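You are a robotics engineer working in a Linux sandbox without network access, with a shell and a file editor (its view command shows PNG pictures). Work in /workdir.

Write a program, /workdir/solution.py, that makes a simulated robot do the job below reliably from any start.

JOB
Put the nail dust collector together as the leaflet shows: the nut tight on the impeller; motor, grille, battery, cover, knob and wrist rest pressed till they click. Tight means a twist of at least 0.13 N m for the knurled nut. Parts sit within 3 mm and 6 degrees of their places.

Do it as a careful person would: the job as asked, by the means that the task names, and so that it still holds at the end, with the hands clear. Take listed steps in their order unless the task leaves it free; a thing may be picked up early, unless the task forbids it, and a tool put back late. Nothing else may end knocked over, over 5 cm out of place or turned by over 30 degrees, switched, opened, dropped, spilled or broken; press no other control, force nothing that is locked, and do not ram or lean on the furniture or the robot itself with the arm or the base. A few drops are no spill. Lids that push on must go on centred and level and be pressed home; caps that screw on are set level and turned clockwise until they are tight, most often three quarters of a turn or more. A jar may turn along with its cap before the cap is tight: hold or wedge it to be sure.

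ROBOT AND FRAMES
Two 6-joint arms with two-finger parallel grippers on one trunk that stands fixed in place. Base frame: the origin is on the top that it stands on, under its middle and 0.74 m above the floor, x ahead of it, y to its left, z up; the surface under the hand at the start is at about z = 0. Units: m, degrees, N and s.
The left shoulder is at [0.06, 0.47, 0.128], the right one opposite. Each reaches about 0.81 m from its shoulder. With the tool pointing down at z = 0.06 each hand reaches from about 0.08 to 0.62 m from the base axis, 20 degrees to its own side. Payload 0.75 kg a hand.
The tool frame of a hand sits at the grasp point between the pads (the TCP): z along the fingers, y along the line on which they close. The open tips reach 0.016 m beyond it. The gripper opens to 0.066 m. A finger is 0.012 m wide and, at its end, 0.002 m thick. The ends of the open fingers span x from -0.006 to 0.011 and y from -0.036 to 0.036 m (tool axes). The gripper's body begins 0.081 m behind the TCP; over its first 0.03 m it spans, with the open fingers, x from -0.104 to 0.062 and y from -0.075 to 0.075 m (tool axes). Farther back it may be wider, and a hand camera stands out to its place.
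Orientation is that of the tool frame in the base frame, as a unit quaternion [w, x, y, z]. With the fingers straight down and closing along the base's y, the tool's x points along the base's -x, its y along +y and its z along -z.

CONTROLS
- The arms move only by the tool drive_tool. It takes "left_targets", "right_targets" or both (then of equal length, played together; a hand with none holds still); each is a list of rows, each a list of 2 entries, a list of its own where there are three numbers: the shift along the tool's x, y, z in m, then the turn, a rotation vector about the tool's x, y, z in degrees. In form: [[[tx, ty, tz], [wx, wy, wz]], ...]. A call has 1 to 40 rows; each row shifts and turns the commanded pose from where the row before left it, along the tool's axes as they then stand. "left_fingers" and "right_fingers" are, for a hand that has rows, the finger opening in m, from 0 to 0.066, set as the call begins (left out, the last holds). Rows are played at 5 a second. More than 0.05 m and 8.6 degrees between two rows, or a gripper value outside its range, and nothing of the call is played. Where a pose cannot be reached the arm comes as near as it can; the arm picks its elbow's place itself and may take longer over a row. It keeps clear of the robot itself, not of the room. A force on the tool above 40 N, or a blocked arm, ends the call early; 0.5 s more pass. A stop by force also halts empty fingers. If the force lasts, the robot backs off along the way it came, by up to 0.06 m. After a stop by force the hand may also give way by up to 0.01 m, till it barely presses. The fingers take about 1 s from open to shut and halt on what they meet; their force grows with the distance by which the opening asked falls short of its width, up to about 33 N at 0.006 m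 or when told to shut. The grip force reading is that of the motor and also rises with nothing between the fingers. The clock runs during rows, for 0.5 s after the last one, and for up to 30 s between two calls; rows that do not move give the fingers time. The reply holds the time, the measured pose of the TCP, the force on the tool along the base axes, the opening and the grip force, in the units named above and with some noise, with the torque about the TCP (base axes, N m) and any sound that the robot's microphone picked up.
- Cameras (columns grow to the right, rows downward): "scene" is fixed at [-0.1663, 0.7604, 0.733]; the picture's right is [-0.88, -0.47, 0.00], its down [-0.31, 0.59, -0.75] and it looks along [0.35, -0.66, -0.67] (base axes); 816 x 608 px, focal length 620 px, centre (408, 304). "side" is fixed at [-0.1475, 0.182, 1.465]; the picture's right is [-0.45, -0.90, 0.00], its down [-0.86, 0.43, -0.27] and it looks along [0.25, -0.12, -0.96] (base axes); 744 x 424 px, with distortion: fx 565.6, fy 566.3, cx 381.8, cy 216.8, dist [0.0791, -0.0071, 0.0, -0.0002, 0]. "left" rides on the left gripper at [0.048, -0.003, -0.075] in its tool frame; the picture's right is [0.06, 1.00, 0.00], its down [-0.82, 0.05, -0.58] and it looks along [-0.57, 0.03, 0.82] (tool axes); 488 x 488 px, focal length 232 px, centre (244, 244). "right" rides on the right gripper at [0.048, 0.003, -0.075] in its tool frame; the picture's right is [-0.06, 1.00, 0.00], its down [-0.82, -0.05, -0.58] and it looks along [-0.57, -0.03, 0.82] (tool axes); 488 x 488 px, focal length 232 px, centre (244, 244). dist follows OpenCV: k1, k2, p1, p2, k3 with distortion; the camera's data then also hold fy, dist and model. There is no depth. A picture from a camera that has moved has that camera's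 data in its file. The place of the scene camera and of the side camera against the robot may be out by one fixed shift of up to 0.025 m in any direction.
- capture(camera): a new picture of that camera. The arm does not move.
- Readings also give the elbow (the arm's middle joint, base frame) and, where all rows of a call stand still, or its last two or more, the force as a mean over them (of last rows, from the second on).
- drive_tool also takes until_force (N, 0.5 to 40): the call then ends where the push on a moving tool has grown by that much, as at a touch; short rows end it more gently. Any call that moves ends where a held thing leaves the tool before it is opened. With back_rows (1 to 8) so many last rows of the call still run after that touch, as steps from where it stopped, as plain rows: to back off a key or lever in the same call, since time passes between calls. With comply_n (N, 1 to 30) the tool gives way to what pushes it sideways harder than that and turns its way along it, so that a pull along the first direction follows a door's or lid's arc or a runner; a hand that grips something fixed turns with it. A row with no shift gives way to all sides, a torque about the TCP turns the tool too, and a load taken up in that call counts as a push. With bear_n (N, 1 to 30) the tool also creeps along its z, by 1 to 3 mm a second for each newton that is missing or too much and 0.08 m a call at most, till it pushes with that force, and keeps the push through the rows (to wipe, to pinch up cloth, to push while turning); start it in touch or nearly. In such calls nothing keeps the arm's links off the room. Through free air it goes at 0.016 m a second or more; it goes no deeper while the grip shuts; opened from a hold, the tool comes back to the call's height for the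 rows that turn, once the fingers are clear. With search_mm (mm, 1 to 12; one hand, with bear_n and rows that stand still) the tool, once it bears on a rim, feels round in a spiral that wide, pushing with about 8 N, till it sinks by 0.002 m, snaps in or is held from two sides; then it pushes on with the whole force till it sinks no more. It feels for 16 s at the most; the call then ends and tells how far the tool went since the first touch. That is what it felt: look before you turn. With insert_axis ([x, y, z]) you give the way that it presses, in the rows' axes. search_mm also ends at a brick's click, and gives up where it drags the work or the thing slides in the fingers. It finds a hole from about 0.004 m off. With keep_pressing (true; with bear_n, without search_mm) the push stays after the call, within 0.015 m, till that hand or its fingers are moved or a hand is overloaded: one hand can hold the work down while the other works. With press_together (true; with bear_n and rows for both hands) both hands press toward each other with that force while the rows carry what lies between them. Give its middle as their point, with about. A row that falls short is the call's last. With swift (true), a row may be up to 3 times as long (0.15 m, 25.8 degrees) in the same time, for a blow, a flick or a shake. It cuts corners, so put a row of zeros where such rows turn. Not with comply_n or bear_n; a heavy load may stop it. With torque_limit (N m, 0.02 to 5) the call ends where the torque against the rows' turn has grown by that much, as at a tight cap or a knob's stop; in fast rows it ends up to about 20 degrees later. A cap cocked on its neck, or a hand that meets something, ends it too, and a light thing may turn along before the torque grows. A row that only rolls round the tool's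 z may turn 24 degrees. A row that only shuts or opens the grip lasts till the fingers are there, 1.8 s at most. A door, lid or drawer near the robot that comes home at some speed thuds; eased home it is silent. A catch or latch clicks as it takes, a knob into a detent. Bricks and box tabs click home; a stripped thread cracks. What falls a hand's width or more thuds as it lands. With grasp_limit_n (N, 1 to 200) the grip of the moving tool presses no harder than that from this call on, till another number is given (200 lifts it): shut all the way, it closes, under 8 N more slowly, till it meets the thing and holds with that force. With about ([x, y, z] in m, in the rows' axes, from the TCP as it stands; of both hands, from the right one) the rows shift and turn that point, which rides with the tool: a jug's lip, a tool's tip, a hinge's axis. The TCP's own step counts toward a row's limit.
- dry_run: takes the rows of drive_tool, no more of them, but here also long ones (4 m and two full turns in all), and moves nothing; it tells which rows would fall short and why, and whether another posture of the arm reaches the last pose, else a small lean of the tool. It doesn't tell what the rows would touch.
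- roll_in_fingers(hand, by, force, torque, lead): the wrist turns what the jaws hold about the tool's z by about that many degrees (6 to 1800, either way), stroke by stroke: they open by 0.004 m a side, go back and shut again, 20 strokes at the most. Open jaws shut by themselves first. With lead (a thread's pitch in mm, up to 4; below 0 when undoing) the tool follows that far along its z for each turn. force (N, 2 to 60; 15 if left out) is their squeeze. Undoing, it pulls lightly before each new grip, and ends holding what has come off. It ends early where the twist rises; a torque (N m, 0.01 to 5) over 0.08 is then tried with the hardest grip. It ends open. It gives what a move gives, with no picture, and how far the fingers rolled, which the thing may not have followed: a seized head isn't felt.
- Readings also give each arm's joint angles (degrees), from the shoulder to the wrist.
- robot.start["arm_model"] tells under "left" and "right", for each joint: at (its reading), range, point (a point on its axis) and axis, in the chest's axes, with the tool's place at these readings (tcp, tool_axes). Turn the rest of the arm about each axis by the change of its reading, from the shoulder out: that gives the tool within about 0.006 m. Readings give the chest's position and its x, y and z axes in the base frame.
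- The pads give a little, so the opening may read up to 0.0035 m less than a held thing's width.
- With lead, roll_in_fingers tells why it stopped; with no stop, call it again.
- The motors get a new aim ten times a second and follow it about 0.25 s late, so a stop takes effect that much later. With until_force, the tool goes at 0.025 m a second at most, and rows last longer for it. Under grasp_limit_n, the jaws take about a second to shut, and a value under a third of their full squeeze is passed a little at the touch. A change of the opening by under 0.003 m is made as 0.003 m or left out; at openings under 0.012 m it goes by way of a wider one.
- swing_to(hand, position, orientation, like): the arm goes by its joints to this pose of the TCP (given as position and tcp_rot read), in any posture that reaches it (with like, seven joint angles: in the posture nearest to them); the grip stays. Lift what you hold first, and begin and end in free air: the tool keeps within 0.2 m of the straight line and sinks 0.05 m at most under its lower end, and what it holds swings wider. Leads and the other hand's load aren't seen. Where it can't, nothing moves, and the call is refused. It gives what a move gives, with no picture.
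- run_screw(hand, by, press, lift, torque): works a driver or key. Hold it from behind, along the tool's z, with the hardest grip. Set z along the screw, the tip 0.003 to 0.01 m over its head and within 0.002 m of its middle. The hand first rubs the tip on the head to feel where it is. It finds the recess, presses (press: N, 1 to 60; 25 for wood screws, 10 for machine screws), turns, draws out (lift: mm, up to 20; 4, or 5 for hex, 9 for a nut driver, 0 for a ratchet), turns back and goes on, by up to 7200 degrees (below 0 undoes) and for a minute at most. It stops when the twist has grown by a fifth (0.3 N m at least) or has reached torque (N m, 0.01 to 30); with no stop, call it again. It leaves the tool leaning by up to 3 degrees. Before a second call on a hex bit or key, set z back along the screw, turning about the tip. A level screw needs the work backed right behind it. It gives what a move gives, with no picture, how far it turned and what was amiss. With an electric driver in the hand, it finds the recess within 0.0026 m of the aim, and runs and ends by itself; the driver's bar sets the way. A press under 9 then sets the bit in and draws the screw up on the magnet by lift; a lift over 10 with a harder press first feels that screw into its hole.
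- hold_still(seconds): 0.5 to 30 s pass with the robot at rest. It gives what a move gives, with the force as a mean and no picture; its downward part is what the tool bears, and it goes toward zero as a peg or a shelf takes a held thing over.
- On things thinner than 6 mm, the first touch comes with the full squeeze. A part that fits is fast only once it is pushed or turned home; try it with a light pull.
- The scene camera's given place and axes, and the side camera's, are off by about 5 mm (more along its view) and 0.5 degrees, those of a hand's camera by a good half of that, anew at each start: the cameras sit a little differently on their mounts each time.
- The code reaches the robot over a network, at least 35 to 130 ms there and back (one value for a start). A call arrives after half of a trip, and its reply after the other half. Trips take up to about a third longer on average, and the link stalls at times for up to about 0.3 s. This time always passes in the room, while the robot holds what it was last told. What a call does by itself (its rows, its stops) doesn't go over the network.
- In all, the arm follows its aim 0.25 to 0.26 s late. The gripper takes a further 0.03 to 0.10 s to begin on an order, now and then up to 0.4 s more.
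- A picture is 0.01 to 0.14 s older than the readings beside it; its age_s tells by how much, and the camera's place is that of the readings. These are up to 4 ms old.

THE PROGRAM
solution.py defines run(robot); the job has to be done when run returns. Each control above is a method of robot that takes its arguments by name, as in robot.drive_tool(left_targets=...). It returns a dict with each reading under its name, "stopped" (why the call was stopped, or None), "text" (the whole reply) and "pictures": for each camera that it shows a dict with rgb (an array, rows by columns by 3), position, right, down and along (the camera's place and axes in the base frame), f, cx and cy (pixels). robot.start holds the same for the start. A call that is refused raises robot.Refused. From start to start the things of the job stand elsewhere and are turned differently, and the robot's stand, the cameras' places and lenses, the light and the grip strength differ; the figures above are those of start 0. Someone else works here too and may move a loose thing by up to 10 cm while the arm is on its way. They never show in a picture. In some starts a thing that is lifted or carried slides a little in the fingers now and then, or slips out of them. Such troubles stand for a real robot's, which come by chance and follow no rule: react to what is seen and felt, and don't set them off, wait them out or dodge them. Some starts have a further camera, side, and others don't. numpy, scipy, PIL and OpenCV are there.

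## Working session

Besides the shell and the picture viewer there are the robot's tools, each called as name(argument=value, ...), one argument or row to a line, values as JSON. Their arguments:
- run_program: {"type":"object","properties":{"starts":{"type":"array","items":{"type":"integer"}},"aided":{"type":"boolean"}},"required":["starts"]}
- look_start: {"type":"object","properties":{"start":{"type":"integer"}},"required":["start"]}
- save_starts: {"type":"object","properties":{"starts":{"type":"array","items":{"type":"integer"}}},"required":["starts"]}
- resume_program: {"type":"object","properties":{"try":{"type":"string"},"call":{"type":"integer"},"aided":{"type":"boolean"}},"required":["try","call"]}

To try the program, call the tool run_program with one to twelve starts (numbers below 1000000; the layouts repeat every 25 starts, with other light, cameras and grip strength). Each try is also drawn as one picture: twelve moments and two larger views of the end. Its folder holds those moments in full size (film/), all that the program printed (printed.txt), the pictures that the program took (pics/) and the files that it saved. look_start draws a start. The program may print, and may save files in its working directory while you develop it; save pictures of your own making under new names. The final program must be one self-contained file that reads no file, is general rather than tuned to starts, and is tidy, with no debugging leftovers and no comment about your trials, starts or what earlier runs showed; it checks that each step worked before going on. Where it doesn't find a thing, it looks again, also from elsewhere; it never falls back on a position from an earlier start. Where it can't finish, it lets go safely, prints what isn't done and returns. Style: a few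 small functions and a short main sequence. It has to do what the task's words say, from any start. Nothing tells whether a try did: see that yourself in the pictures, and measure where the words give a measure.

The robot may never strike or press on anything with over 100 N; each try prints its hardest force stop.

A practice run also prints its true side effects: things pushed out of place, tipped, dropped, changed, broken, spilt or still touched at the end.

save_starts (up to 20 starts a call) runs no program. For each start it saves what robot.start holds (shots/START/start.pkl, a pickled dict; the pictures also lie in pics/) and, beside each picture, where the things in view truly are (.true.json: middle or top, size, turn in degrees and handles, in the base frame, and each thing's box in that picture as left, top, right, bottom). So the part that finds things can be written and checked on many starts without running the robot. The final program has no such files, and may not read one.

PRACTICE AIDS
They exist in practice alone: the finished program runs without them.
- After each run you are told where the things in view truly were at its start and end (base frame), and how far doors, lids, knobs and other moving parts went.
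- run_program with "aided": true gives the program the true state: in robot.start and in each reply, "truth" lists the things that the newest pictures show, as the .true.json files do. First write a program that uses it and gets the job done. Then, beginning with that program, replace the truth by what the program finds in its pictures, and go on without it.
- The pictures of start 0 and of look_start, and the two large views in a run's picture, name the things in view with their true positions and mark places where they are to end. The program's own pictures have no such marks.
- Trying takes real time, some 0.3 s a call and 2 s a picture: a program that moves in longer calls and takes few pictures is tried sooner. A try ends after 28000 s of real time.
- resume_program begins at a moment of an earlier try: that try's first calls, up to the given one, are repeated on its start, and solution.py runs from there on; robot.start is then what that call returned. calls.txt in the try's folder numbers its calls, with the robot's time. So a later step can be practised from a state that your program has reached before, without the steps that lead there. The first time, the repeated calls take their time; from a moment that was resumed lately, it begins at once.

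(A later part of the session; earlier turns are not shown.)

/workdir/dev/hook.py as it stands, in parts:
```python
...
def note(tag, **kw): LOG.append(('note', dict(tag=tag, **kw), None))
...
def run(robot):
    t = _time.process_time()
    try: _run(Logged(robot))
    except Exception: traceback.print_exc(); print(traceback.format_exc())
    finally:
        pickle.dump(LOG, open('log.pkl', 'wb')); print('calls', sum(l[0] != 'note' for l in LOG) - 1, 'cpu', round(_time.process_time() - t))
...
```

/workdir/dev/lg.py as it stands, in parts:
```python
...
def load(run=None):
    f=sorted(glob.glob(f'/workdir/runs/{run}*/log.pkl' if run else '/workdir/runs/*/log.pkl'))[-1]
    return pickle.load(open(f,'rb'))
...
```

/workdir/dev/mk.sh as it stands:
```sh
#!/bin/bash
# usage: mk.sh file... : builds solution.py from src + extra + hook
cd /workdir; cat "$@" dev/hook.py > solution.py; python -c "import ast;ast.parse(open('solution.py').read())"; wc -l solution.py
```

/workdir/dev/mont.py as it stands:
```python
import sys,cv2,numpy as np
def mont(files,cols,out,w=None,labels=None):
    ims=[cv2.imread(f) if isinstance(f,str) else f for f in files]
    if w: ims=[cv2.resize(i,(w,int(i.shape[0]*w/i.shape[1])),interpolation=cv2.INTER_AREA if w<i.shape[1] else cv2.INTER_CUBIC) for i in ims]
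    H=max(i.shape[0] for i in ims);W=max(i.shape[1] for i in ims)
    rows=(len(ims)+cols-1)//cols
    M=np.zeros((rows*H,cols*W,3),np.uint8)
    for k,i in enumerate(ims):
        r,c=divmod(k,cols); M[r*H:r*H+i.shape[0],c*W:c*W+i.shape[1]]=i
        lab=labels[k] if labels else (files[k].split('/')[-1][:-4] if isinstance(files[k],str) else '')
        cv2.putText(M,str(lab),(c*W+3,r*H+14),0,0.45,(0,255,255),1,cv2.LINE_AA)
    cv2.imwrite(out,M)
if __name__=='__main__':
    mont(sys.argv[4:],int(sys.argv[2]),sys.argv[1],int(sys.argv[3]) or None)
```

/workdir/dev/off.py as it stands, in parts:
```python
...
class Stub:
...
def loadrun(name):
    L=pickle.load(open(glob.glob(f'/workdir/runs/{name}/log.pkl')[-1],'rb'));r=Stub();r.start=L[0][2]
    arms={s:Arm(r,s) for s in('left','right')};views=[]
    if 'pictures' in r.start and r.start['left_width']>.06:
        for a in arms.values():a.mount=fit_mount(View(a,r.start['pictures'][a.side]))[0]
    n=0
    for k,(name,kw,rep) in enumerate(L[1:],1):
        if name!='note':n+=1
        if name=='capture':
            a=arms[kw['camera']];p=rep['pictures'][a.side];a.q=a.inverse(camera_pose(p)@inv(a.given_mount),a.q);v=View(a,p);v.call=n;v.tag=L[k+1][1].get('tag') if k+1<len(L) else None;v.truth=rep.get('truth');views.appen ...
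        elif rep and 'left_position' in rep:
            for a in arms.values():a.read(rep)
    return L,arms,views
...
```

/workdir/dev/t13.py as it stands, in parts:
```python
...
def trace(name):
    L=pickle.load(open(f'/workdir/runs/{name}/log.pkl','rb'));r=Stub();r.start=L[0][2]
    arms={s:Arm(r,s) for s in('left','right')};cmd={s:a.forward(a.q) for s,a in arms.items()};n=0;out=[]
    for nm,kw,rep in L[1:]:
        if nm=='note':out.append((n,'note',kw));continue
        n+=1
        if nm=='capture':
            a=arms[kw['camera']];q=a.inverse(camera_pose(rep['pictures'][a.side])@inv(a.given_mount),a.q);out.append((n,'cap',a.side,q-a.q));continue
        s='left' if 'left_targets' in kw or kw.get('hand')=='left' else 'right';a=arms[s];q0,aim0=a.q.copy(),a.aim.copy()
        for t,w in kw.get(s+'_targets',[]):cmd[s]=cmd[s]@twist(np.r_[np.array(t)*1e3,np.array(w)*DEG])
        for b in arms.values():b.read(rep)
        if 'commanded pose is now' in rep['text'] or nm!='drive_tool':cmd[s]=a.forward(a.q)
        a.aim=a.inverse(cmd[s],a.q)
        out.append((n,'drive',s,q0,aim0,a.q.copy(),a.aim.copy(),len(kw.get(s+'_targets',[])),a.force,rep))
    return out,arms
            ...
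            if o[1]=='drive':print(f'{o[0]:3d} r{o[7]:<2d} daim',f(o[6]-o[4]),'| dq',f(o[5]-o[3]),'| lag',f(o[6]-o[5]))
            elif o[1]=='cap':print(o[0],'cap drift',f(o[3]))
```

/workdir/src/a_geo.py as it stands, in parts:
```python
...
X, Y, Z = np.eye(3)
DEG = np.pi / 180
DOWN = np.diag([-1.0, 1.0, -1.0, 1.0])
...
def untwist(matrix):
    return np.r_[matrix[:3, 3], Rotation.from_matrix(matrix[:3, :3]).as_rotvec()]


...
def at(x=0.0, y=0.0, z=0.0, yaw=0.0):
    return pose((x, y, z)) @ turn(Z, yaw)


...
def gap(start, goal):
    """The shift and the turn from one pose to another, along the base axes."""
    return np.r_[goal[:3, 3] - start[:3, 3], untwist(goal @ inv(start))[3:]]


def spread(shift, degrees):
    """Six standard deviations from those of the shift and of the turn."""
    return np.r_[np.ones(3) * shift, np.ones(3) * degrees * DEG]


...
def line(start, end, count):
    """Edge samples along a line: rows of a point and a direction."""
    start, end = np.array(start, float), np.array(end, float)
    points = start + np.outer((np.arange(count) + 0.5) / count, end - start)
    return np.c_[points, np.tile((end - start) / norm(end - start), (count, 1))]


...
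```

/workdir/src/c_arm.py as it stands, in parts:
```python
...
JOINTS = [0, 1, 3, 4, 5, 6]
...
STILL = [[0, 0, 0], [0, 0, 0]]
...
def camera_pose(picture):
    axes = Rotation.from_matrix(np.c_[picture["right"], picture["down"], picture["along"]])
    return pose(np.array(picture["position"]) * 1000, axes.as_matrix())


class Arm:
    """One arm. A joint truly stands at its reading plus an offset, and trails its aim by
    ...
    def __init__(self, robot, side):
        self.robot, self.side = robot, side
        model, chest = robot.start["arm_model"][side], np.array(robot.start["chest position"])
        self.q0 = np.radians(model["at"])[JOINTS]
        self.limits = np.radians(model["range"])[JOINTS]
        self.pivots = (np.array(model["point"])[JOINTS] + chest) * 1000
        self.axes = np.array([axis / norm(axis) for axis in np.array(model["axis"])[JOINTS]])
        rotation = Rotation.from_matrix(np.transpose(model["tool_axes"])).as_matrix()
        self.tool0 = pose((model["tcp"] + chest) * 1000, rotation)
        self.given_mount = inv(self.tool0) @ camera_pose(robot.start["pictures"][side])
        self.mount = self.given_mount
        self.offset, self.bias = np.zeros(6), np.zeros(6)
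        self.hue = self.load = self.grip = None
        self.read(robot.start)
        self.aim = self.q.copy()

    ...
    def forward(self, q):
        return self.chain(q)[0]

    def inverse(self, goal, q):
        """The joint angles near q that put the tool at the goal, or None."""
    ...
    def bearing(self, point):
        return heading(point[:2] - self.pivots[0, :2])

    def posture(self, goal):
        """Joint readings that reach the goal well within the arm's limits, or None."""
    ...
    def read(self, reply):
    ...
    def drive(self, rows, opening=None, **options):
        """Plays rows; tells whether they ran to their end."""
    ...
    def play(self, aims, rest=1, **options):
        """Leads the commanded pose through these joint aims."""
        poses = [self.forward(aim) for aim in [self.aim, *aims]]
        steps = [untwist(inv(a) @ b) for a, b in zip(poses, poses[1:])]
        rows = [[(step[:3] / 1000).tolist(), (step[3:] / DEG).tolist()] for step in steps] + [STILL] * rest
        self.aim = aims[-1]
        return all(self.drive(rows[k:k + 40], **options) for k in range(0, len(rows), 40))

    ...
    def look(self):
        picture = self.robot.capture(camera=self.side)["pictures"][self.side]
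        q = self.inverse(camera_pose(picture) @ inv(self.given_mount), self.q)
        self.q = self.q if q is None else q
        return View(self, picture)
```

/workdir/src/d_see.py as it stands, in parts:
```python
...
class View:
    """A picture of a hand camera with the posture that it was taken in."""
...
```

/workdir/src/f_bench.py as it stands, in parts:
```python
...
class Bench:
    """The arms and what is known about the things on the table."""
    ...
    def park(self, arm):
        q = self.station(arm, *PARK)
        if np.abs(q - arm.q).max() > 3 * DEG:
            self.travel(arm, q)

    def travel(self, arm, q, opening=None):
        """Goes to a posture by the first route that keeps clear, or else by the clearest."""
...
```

```bash
cd /workdir; cat > dev/t14.py <<'E'
exec(open('/workdir/dev/off.py').read())
for run in('009_start0','008_start4'):
  L=pickle.load(open(f'/workdir/runs/{run}/log.pkl','rb'));r=Stub();r.start=L[0][2]
  arms={s:Arm(r,s) for s in('left','right')};D={s:[] for s in arms};J={s:[] for s in arms}
  for s,a in arms.items():print(s,'reading vs model at start',untwist(inv(a.tool0)@a.forward(a.q))/spread(1,1))
  for nm,kw,rep in L[1:]:
    if nm=='capture':
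        a=arms[kw['camera']];D[a.side].append(untwist(inv(a.forward(a.q))@camera_pose(rep['pictures'][a.side])@inv(a.given_mount))/spread(1,1))
        J[a.side].append((a.q-np.radians(a.reply[a.side+'_joint angles'])[JOINTS])/DEG)
    elif rep:
        for a in arms.values():a.read(rep)
  for s in D:print(s,np.mean(D[s],0),np.std(D[s],0),'| q-reading',np.mean(J[s],0),np.std(J[s],0))
p=[l for l in L if l[0]=='capture'][3][2]['pictures']['left'];print({k:v for k,v in p.items() if k!='rgb'})
print(r.start['arm_model']['left'])
E
python dev/t14.py
```

```text
left reading vs model at start [ 0.1  -0.1   0.2   0.09  0.04 -0.07]
right reading vs model at start [ 0.1   0.    0.1  -0.    0.08 -0.01]
left [-0.92  0.73 -0.05  0.04  0.08  0.02] [0.31 0.36 0.28 0.05 0.05 0.04] | q-reading [ 0.01  0.01  0.01 -0.01 -0.02  0.05] [0.04 0.06 0.07 0.06 0.08 0.07]
right [-0.28  1.07 -0.18  0.07 -0.06  0.02] [0.31 0.25 0.17 0.06 0.06 0.05] | q-reading [ 0.02 -0.02  0.06 -0.   -0.05 -0.01] [0.07 0.05 0.06 0.06 0.06 0.12]
left reading vs model at start [-0.1  -0.1   0.1  -0.03  0.03  0.04]
right reading vs model at start [-0.1   0.    0.1   0.03 -0.04 -0.03]
left [-1.04 -0.22 -0.17  0.01 -0.08 -0.02] [0.52 0.19 0.25 0.05 0.07 0.05] | q-reading [ 0.01  0.04  0.01  0.02 -0.05 -0.03] [0.04 0.04 0.04 0.06 0.06 0.08]
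right [-0.71  0.18 -0.04 -0.06 -0.06  0.01] [0.45 0.22 0.13 0.07 0.08 0.02] | q-reading [-0.01 -0.03  0.05  0.   -0.02  0.01] [0.04 0.07 0.1  0.06 0.07 0.06]
{'position': array([0.03, 0.21, 0.34]), 'right': array([ 1.  , -0.03, -0.01]), 'down': array([-0.01, -0.59,  0.81]), 'along': array([-0.03, -0.81, -0.59]), 'f': 232.3, 'cx': 244.0, 'cy': 244.0, 'age_s': 0.12}
{'at': [60.52, 19.31, 0.0, 53.12, 0.06, 108.9, 60.19], 'range': [[-175.0, 175.0], [-104.0, 70.0], [0.0, 0.0], [2.0, 178.0], [-175.0, 175.0], [-105.0, 126.0], [-175.0, 175.0]], 'point': [[0.06, 0.47, -0.048], [0.06, 0.47, 0.0], [0.06, 0.47, 0.0], [0.1365, 0.3347, 0.2635], [0.2303, 0.1687, 0.3239], [0.2772, 0.0857, 0.3541], [0.2759, 0.0878, 0.2493]], 'axis': [[0.0, 0.0, -1.0], [0.8706, 0.4921, 0.0], [0.0, 0.0, 0.0], [0.8706, 0.4921, 0.0], [-0.4691, 0.8299, -0.3019], [0.8707, 0.4918, -0.001], [0.0122, -0.0196, 0.9997]], 'slides': [False, False, False, False, False, False, False], 'tcp': [0.2748, 0.0897, 0.1544], 'tool_axes': [[-0.9999, 0.0052, 0.0115], [0.0054, 0.9998, 0.0195], [-0.0114, 0.0196, -0.9997]]}
```

```bash
cd /workdir; cat > dev/t14.py <<'E'
exec(open('/workdir/dev/off.py').read())
for run in('009_start0','008_start4'):
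  L=pickle.load(open(f'/workdir/runs/{run}/log.pkl','rb'));r=Stub();r.start=L[0][2]
  arms={s:Arm(r,s) for s in('left','right')};D={s:[] for s in arms}
  for nm,kw,rep in L[1:]:
    if nm=='capture':
        a=arms[kw['camera']];C=camera_pose(rep['pictures'][a.side]);D[a.side].append((C,a.forward(a.q)))
    elif rep:
        for a in arms.values():a.read(rep)
  for s in D:
    A=np.vstack([np.c_[C[:3,:3],np.eye(3)] for C,T in D[s]]);y=np.concatenate([C[:3,3]-T[:3,3] for C,T in D[s]]);x=np.linalg.lstsq(A,y,rcond=None)[0];print(s,x,(A@x-y).reshape(-1,3).std(0),np.abs(A@x-y).max())
p=[l for l in L if l[0]=='capture'][3][2]['pictures']['left'];print(p['position'].tolist(),p['right'].tolist())
E
python dev/t14.py
cat > dev/x4.py <<'E'
def run(robot):
    b = Bench(robot); L, R = b.arms; rng = np.random.default_rng(1); res = []
    b.park(L); b.park(R)
    sign = np.array([1, -1, 1, 1, -1, 1])
    P = dict(a=([2, 0], 1), b=([2, .8, .2, 0], 1), c=([4, 4, 2, 0], 1), d=([3, 2, 1, 0], 1), e=([1.5, -1.2, .9, -.6, .3, 0], 1),
             f=([3, 2.4, 1.8, 1.3, .9, .6, .3, .1, 0], 1), g=([1.5, 1.5, 0], 1), h=([2, -2, 1.6, -1.3, 1, -.7, .4, 0], 1))
    for arm, goal in ((L, at(240, -20, 150, -70) @ DOWN), (R, at(250, -200, 150, 20) @ DOWN)):
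        b.travel(arm, arm.posture(goal)); q0 = arm.aim.copy()
        for name, (prof, rest) in P.items():
            rows = []
            for k in range(10):
                aim = q0 + rng.uniform(-.3, .3, 6) * DEG
                arm.play([aim + sign * p * DEG for p in prof], rest=rest)
                e = gap(arm.forward(aim), arm.tool); q = arm.q.copy()
                arm.drive([STILL] * 3); e2 = gap(arm.forward(aim), arm.tool)
                rows.append(np.r_[e, e2 - e, aim - q])
            rows = np.array(rows); res.append((arm.side, name, rows))
            print(arm.side[0], name, 'sd', (rows[:, :6].std(0) / spread(1, 1)), 'creep', np.abs(rows[:, 6:9]).mean(0), 'lag', rows[:, 12:].mean(0) / DEG)
        b.park(arm)
    note('res', res=res)
E
dev/mk.sh src/[a-h]*.py dev/x4.py
```

```text
left [  0.08   4.26 -88.94  -0.05  -1.05   0.5 ] [0.14 0.12 0.18] 0.39015849129135205
right [  0.11   4.31 -88.94  -0.61  -0.36   0.96] [0.11 0.16 0.14] 0.36624524735612596
left [  0.08   4.38 -88.96  -0.87  -0.36   0.36] [0.1  0.11 0.19] 0.4019045027588817
right [  0.12   4.16 -88.83  -0.57   0.23   0.8 ] [0.14 0.18 0.12] 0.3328880324341128
[0.034, 0.2085, 0.342] [0.9994, -0.0304, -0.0138]
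1164 solution.py
```

run_program(
  starts=[0,2],
  aided=true,
)

```text
start 0: the program ran to its end; ended at 65 s after 44 calls; force stops 0; side effects: none; picture: runs/010_start0/film.png
truly, at the start (base frame, m): fan impeller middle [0.333, 0.19, 0.006], turned -176.0 degrees; pleated filter middle [0.137, 0.173, 0.013], turned -84.0 degrees; fan motor middle [0.18, -0.3, 0.015], turned -82.0 degrees; knurled nut middle [0.128, -0.285, 0.005], turned -142.0 degrees; intake grille middle [0.265, 0.444, 0.009], turned 43.0 degrees; battery pack middle [0.273, -0.235, 0.021], turned 82.0 degrees; battery cover middle [0.222, -0.394, 0.008], turned -48.0 degrees; fan knob middle [0.059, -0.129, 0.008], turned 172.0 degrees; wrist rest middle [0.368, -0.378, 0.013], turned -95.0 degrees; dust collector housing middle [0.26, -0.05, 0.041], turned -90.0 degrees; dust collector leaflet middle [0.591, -0.064, 0.133], turned -93.0 degrees
truly, at the end (base frame, m): fan impeller middle [0.333, 0.19, 0.006], turned -176.0 degrees; pleated filter middle [0.137, 0.173, 0.013], turned -84.0 degrees; fan motor middle [0.18, -0.3, 0.015], turned -82.0 degrees; knurled nut middle [0.128, -0.285, 0.005], turned -142.0 degrees; intake grille middle [0.265, 0.444, 0.009], turned 43.0 degrees; battery pack middle [0.273, -0.235, 0.021], turned 82.0 degrees; battery cover middle [0.222, -0.394, 0.008], turned -48.0 degrees; fan knob middle [0.059, -0.129, 0.008], turned 172.0 degrees; wrist rest middle [0.368, -0.378, 0.013], turned -95.0 degrees; dust collector housing middle [0.26, -0.05, 0.041], turned -90.0 degrees; dust collector leaflet middle [0.591, -0.064, 0.133], turned -93.0 degrees
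l a sd [0.6  0.72 2.2  0.15 0.09 0.1 ] creep [0.1  0.09 0.09] lag [-0.24  0.02 -0.15  0.43 -0.12 -0.34]
l b sd [0.86 0.4  1.48 0.13 0.1  0.15] creep [0.11 0.07 0.09] lag [-0.3   0.07 -0.15  0.32 -0.09 -0.27]
Traceback (most recent call last):
  File "solution.py", line 1144, in run
    try: _run(Logged(robot))
         ~~~~^^^^^^^^^^^^^^^
  File "solution.py", line 1119, in run
    arm.play([aim + sign * p * DEG for p in prof], rest=rest)
    ~~~~~~~~^^^^^^^^^^^^^^^^^^^^^^^^^^^^^^^^^^^^^^^^^^^^^^^^^
  File "solution.py", line 365, in play
    return all(self.drive(rows[k:k + 40], **options) for k in range(0, len(rows), 40))
  File "solution.py", line 365, in <genexpr>
    return all(self.drive(rows[k:k + 40], **options) for k in range(0, len(rows), 40))
               ~~~~~~~~~~^^^^^^^^^^^^^^^^^^^^^^^^^^^
  File "solution.py", line 353, in drive
    self.read(self.robot.drive_tool(**options))
              ~~~~~~~~~~~~~~~~~~~~~^^^^^^^^^^^
  File "solution.py", line 1138, in call
    r = getattr(s._r, name)(**kw); LOG.append((name, kw, r)); return r
Refused: row 1 steps farther than a row can; nothing moved
Traceback (most recent call last):
  File "solution.py", line 1144, in run
    try: _run(Logged(robot))
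         ~~~~^^^^^^^^^^^^^^^
  File "solution.py", line 1119, in run
    arm.play([aim + sign * p * DEG for p in prof], rest=rest)
    ~~~~~~~~^^^^^^^^^^^^^^^^^^^^^^^^^^^^^^^^^^^^^^^^^^^^^^^^^
  File "solution.py", line 365, in play
    return all(self.drive(rows[k:k + 40], **options) for k in range(0, len(rows), 40))
  File "solution.py", line 365, in <genexpr>
    return all(self.drive(rows[k:k + 40], **options) for k in range(0, len(rows), 40))
               ~~~~~~~~~~^^^^^^^^^^^^^^^^^^^^^^^^^^^
  File "solution.py", line 353, in drive
    self.read(self.robot.drive_tool(**options))
              ~~~~~~~~~~~~~~~~~~~~~^^^^^^^^^^^
  File "solution.py", line 1138, in call
    r = getattr(s._r, name)(**kw); LOG.append((name, kw, r)); return r
Refused: row 1 steps farther than a row can; nothing moved

calls 43 cpu 0

start 2: the program ran to its end; ended at 67 s after 44 calls; force stops 0; side effects: none; picture: runs/010_start2/film.png
truly, at the start (base frame, m): fan impeller middle [0.388, 0.235, 0.006], turned -97.0 degrees; pleated filter middle [0.208, 0.275, 0.013], turned 161.0 degrees; fan motor middle [0.406, -0.141, 0.015], turned -76.0 degrees; knurled nut middle [0.271, -0.41, 0.005], turned 12.0 degrees; intake grille middle [0.4, 0.428, 0.009], turned -160.0 degrees; battery pack middle [0.14, -0.171, 0.021], turned 84.0 degrees; battery cover middle [0.231, -0.219, 0.008], turned -165.0 degrees; fan knob middle [0.225, -0.363, 0.008], turned -46.0 degrees; wrist rest middle [0.454, -0.285, 0.013], turned -5.0 degrees; dust collector housing middle [0.26, 0.0, 0.041], turned -90.0 degrees; dust collector leaflet middle [0.6, -0.008, 0.133], turned -91.0 degrees
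truly, at the end (base frame, m): fan impeller middle [0.388, 0.235, 0.006], turned -97.0 degrees; pleated filter middle [0.208, 0.275, 0.013], turned 161.0 degrees; fan motor middle [0.406, -0.141, 0.015], turned -76.0 degrees; knurled nut middle [0.271, -0.41, 0.005], turned 12.0 degrees; intake grille middle [0.4, 0.428, 0.009], turned -160.0 degrees; battery pack middle [0.14, -0.171, 0.021], turned 84.0 degrees; battery cover middle [0.231, -0.219, 0.008], turned -165.0 degrees; fan knob middle [0.225, -0.363, 0.008], turned -46.0 degrees; wrist rest middle [0.454, -0.285, 0.013], turned -5.0 degrees; dust collector housing middle [0.26, 0.0, 0.041], turned -90.0 degrees; dust collector leaflet middle [0.6, -0.008, 0.133], turned -91.0 degrees
l a sd [0.58 0.99 1.35 0.17 0.09 0.12] creep [0.09 0.1  0.13] lag [-0.11 -0.05 -0.35  0.28  0.17 -0.31]
l b sd [0.48 0.6  1.03 0.15 0.09 0.14] creep [0.11 0.09 0.09] lag [-0.25  0.29 -0.49  0.24  0.02 -0.32]
Traceback (most recent call last):
  File "solution.py", line 1144, in run
    try: _run(Logged(robot))
         ~~~~^^^^^^^^^^^^^^^
  File "solution.py", line 1119, in run
    arm.play([aim + sign * p * DEG for p in prof], rest=rest)
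    ~~~~~~~~^^^^^^^^^^^^^^^^^^^^^^^^^^^^^^^^^^^^^^^^^^^^^^^^^
  File "solution.py", line 365, in play
    return all(self.drive(rows[k:k + 40], **options) for k in range(0, len(rows), 40))
  File "solution.py", line 365, in <genexpr>
    return all(self.drive(rows[k:k + 40], **options) for k in range(0, len(rows), 40))
               ~~~~~~~~~~^^^^^^^^^^^^^^^^^^^^^^^^^^^
  File "solution.py", line 353, in drive
    self.read(self.robot.drive_tool(**options))
              ~~~~~~~~~~~~~~~~~~~~~^^^^^^^^^^^
  File "solution.py", line 1138, in call
    r = getattr(s._r, name)(**kw); LOG.append((name, kw, r)); return r
Refused: row 1 steps farther than a row can; nothing moved
Traceback (most recent call last):
  File "solution.py", line 1144, in run
    try: _run(Logged(robot))
         ~~~~^^^^^^^^^^^^^^^
  File "solution.py", line 1119, in run
    arm.play([aim + sign * p * DEG for p in prof], rest=rest)
    ~~~~~~~~^^^^^^^^^^^^^^^^^^^^^^^^^^^^^^^^^^^^^^^^^^^^^^^^^
  File "solution.py", line 365, in play
    return all(self.drive(rows[k:k + 40], **options) for k in range(0, len(rows), 40))
  File "solution.py", line 365, in <genexpr>
    return all(self.drive(rows[k:k + 40], **options) for k in range(0, len(rows), 40))
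               ~~~~~~~~~~^^^^^^^^^^^^^^^^^^^^^^^^^^^
  File "solution.py", line 353, in drive
    self.read(self.robot.drive_tool(**options))
              ~~~~~~~~~~~~~~~~~~~~~^^^^^^^^^^^
  File "solution.py", line 1138, in call
    r = getattr(s._r, name)(**kw); LOG.append((name, kw, r)); return r
Refused: row 1 steps farther than a row can; nothing moved

calls 43 cpu 0
```

```bash
cd /workdir; python - <<'E'
s=open('dev/hook.py').read()
s=s.replace("traceback.print_exc(); print(traceback.format_exc())","print(*[l[:110] for l in traceback.format_exc().split('\\n') if 'File' in l][1:], traceback.format_exc().split('\\n')[-2], sep='\\n')")
open('dev/hook.py','w').write(s)
s=open('src/c_arm.py').read()
a=s.index('        picture = self.robot.capture');s=s[:a]+'        return View(self, self.robot.capture(camera=self.side)["pictures"][self.side])\n'
s=s.replace('''        self.given_mount = inv(self.tool0) @ camera_pose(robot.start["pictures"][side])
        self.mount = self.given_mount
''','''        self.mount = inv(self.tool0) @ camera_pose(robot.start["pictures"][side])
''')
open('src/c_arm.py','w').write(s)
s=open('dev/off.py').read()
s=s.replace("a.q=a.inverse(camera_pose(p)@inv(a.given_mount),a.q);","")
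open('dev/off.py','w').write(s)
s=open('dev/t13.py').read()
s=s.replace("a=arms[kw['camera']];q=a.inverse(camera_pose(rep['pictures'][a.side])@inv(a.given_mount),a.q);out.append((n,'cap',a.side,q-a.q));continue","out.append((n,'cap'));continue").replace("print(o[0],'cap drift',f(o[3]))","print(o[0],'cap')")
open('dev/t13.py','w').write(s)
E
cat > dev/x4.py <<'E'
def run(robot):
    b = Bench(robot); L, R = b.arms; rng = np.random.default_rng(1); res = []
    b.park(L); b.park(R)
    P = dict(a=[1.5, 0], a1=[1, 0], b=[1.5, .6, .15, 0], c=[3, 3, 1.5, 0], e=[1.5, -1.2, .9, -.6, .3, 0],
             f=[2.4, 1.8, 1.3, .9, .6, .3, .1, 0], g=[1.2, 1.2, 0], h=[1.2, 1.2, -.6, 0], s=[0])
    for arm, goal in ((L, at(240, -20, 150, -70) @ DOWN), (R, at(250, -200, 150, 20) @ DOWN)):
        b.travel(arm, arm.posture(goal)); arm.play([arm.q + arm.bias]); q0 = arm.aim.copy()
        for sign, names in (([0, 0, 0, 1, -1, 1], list(P)), ([1, -1, 1, 1, -1, 1], 'a b e f g h'.split())):
          sign = np.array(sign)
          for name in names:
            rows = []
            for k in range(12):
                aim = q0 + rng.uniform(-.3, .3, 6) * DEG * np.abs(sign) * (k < 8)
                arm.play([aim + sign * p * DEG for p in P[name]], rest=1)
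                e = inv(at(yaw=arm.bearing(goal[:3, 3])))[:3, :3] @ gap(arm.forward(aim), arm.tool).reshape(2, 3).T
                rows.append(np.r_[e.T.ravel() / spread(1, 1), (aim - arm.q) / DEG])
            rows = np.array(rows); res.append((arm.side, sign, name, rows))
            print(arm.side[0], abs(sign[0]), name, 'sd', rows[:8, [0, 1, 2, 5]].std(0), 'same', rows[8:, [0, 1, 2, 5]].std(0), 'lag', rows[:, 6:].mean(0))
          arm.play([q0])
        b.park(arm)
    note('res', res=res)
E
dev/mk.sh src/[a-h]*.py dev/x4.py
```

```text
1161 solution.py
```

run_program(
  starts=[0],
  aided=true,
)

```text
start 0: the program ran to its end; ended at 608 s after 372 calls; force stops 0; side effects: none; picture: runs/011_start0/film.png
truly, at the start (base frame, m): fan impeller middle [0.333, 0.19, 0.006], turned -176.0 degrees; pleated filter middle [0.137, 0.173, 0.013], turned -84.0 degrees; fan motor middle [0.18, -0.3, 0.015], turned -82.0 degrees; knurled nut middle [0.128, -0.285, 0.005], turned -142.0 degrees; intake grille middle [0.265, 0.444, 0.009], turned 43.0 degrees; battery pack middle [0.273, -0.235, 0.021], turned 82.0 degrees; battery cover middle [0.222, -0.394, 0.008], turned -48.0 degrees; fan knob middle [0.059, -0.129, 0.008], turned 172.0 degrees; wrist rest middle [0.368, -0.378, 0.013], turned -95.0 degrees; dust collector housing middle [0.26, -0.05, 0.041], turned -90.0 degrees; dust collector leaflet middle [0.591, -0.064, 0.133], turned -93.0 degrees
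truly, at the end (base frame, m): fan impeller middle [0.333, 0.19, 0.006], turned -176.0 degrees; pleated filter middle [0.137, 0.173, 0.013], turned -84.0 degrees; fan motor middle [0.18, -0.3, 0.015], turned -82.0 degrees; knurled nut middle [0.128, -0.285, 0.005], turned -142.0 degrees; intake grille middle [0.265, 0.444, 0.009], turned 43.0 degrees; battery pack middle [0.273, -0.235, 0.021], turned 82.0 degrees; battery cover middle [0.222, -0.394, 0.008], turned -48.0 degrees; fan knob middle [0.059, -0.129, 0.008], turned 172.0 degrees; wrist rest middle [0.368, -0.378, 0.013], turned -95.0 degrees
27 0.8  0.07] same [0.49 0.36 1.13 0.08] lag [-0.08 -0.49  0.25  0.22  0.09 -0.28]
l 0 g sd [0.73 0.41 0.21 0.13] same [0.49 0.5  1.23 0.15] lag [-0.05 -0.75  0.43  0.28 -0.   -0.39]
l 0 h sd [0.69 0.44 1.45 0.06] same [0.42 0.2  0.11 0.11] lag [-0.04 -0.78  0.63  0.51 -0.16 -0.1 ]
l 0 s sd [0.54 0.32 0.49 0.15] same [0.06 0.03 0.05 0.  ] lag [-0.04 -0.76  0.31  0.4   0.1   0.07]
l 1 a sd [0.61 0.69 1.26 0.08] same [0.17 0.66 0.27 0.12] lag [-0.14 -0.48 -0.07  0.27  0.04 -0.15]
l 1 b sd [0.74 0.61 1.63 0.06] same [0.39 0.29 1.83 0.07] lag [-0.11 -0.46  0.07  0.2   0.13 -0.13]
l 1 e sd [0.8  0.8  2.13 0.09] same [0.65 0.51 1.45 0.04] lag [ 0.08 -0.76  0.2   0.29  0.16  0.15]
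l 1 f sd [0.55 0.45 0.49 0.09] same [0.3  0.41 0.36 0.12] lag [-0.03 -0.08 -0.3   0.18  0.22 -0.03]
l 1 g sd [0.23 0.59 2.01 0.13] same [0.25 0.35 0.54 0.11] lag [ 0.07  0.13 -1.1   0.19  0.74 -0.04]
l 1 h sd [0.37 0.69 0.5  0.1 ] same [0.67 0.46 2.01 0.09] lag [ 0.4  -0.04 -0.65  0.35  0.3   0.21]
r 0 a sd [0.53 0.36 0.1  0.19] same [0.49 0.08 0.28 0.14] lag [-0.   -0.21  0.11  0.35  0.14 -0.56]
r 0 a1 sd [0.73 0.32 0.14 0.13] same [0.41 0.16 0.11 0.09] lag [-0.06 -0.16 -0.07  0.37  0.23 -0.62]
r 0 b sd [0.5  0.4  0.11 0.15] same [0.37 0.32 0.07 0.08] lag [-0.04 -0.07 -0.12  0.25  0.3  -0.48]
r 0 c sd [0.88 0.37 0.07 0.1 ] same [0.64 0.26 0.07 0.09] lag [-0.04 -0.1  -0.09  0.25  0.41 -0.52]
r 0 e sd [0.37 0.22 0.18 0.06] same [0.44 0.06 0.28 0.08] lag [-0.06 -0.19 -0.15  0.35  0.54 -0.29]
r 0 f sd [0.46 0.19 0.14 0.15] same [0.54 0.44 0.15 0.13] lag [-0.11 -0.21 -0.3   0.15  0.66 -0.8 ]
r 0 g sd [0.43 0.48 0.13 0.14] same [0.08 0.35 0.04 0.15] lag [-0.15 -0.21 -0.41  0.25  0.7  -0.79]
r 0 h sd [0.34 0.32 0.14 0.13] same [0.51 0.31 0.1  0.17] lag [-0.15 -0.2  -0.4   0.34  0.41 -0.49]
r 0 s sd [0.34 0.53 0.07 0.17] same [0.1  0.02 0.04 0.  ] lag [-0.13 -0.21 -0.37  0.37  0.43 -0.46]
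r 1 a sd [0.71 0.45 0.75 0.06] same [0.3  0.74 0.17 0.09] lag [-0.46  0.17 -1.04  0.17  0.79 -0.67]
r 1 b sd [0.28 0.48 0.45 0.09] same [0.62 0.47 0.26 0.13] lag [-0.39  0.28 -1.12  0.15  0.76 -0.67]
r 1 e sd [0.43 0.44 0.77 0.13] same [0.48 0.26 0.35 0.05] lag [-0.1  -0.02 -0.69  0.29  0.53 -0.51]
r 1 f sd [0.39 0.43 0.42 0.13] same [0.28 0.15 0.75 0.1 ] lag [-0.54  0.52 -1.26  0.13  0.78 -0.86]
r 1 g sd [0.66 0.87 0.57 0.09] same [0.64 0.5  0.53 0.05] lag [-0.56  0.43 -1.3   0.11  0.83 -0.88]
r 1 h sd [0.59 0.57 0.42 0.08] same [0.57 0.28 0.49 0.05] lag [-0.24  0.04 -0.96  0.28  0.54 -0.52]
calls 372 cpu 3
```

```bash
cd /workdir; cat > dev/t15.py <<'E'
exec(open('/workdir/dev/off.py').read())
import matplotlib; matplotlib.use('Agg'); import matplotlib.pyplot as plt
L=pickle.load(open('/workdir/runs/011_start0/log.pkl','rb'));res=L[-1][1]['res']
fig,ax=plt.subplots(4,1,figsize=(14,11))
for k,s in enumerate(('left','right')):
    R=np.vstack([r[3] for r in res if r[0]==s])
    ax[2*k].plot(R[:,:3]);ax[2*k].legend(['rad','tan','z']);ax[2*k+1].plot(R[:,3:6]);ax[2*k+1].legend(['rx','ry','rz'])
    for i,r in enumerate([r for r in res if r[0]==s]):ax[2*k].text(12*i,0,r[2]);ax[2*k].axvline(12*i-.5,c='k',lw=.3);ax[2*k+1].axvline(12*i-.5,c='k',lw=.3)
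plt.tight_layout();plt.savefig('/workdir/dev/m.png',dpi=90)
E
python dev/t15.py 2>&1 | tail -3; head -7 runs/011_start0/printed.txt
```

```text
    import matplotlib; matplotlib.use('Agg'); import matplotlib.pyplot as plt
    ^^^^^^^^^^^^^^^^^
ModuleNotFoundError: No module named 'matplotlib'
l 0 a sd [0.71 0.49 0.72 0.2 ] same [0.89 0.69 0.55 0.08] lag [-0.13 -0.31 -0.15  0.3   0.18 -0.35]
l 0 a1 sd [0.6  0.62 1.02 0.13] same [0.43 0.38 1.18 0.08] lag [-0.12 -0.32  0.28  0.4  -0.12 -0.27]
l 0 b sd [0.94 0.35 1.14 0.1 ] same [0.62 0.41 0.46 0.09] lag [-0.11 -0.35  0.34  0.4  -0.17 -0.4 ]
l 0 c sd [0.61 0.29 1.93 0.14] same [0.53 0.67 0.23 0.07] lag [-0.12 -0.46  0.51  0.37 -0.3  -0.36]
l 0 e sd [0.49 0.31 0.44 0.09] same [0.2  0.09 0.31 0.07] lag [-0.14 -0.47  0.11  0.46  0.04 -0.12]
l 0 f sd [0.6  0.27 0.8  0.07] same [0.49 0.36 1.13 0.08] lag [-0.08 -0.49  0.25  0.22  0.09 -0.28]
l 0 g sd [0.73 0.41 0.21 0.13] same [0.49 0.5  1.23 0.15] lag [-0.05 -0.75  0.43  0.28 -0.   -0.39]
```

```bash
cd /workdir; cat > dev/plot.py <<'E'
import cv2,numpy as np
def plot(R,labels,marks=(),W=1300,H=230):
    R=np.asarray(R,float);im=np.full((H,W,3),255,np.uint8);lo,hi=R.min(),R.max();Y=lambda v:int(H-12-(v-lo)/(hi-lo+1e-9)*(H-24));X=lambda i:int(40+i/len(R)*(W-45))
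    for i,t in marks:cv2.line(im,(X(i),0),(X(i),H),(200,200,200));cv2.putText(im,str(t),(X(i)+2,12),0,.4,(0,0,0))
    for v in np.linspace(lo,hi,5):cv2.putText(im,f'{v:.1f}',(0,Y(v)+4),0,.38,(0,0,0))
    C=[(255,0,0),(0,160,0),(0,0,255),(200,0,200),(0,170,200),(90,90,90)]
    for j in range(R.shape[1]):
        cv2.polylines(im,[np.int32([(X(i),Y(v)) for i,v in enumerate(R[:,j])])],False,C[j],1,cv2.LINE_AA);cv2.putText(im,labels[j],(W-50,30+14*j),0,.45,C[j])
    return im
E
cat > dev/t15.py <<'E'
exec(open('/workdir/dev/off.py').read())
from plot import plot
L=pickle.load(open('/workdir/runs/011_start0/log.pkl','rb'));res=L[-1][1]['res'];ims=[]
for k,s in enumerate(('left','right')):
    rs=[r for r in res if r[0]==s];R=np.vstack([r[3] for r in rs]);m=[(12*i,r[2]) for i,r in enumerate(rs)]
    ims+=[plot(R[:,:3],['rad','tan','z'],m),plot(R[:,3:6],['rx','ry','rz'],m)]
cv2.imwrite('dev/m.png',np.vstack(ims))
E
python dev/t15.py
```

```text
(no output)
```

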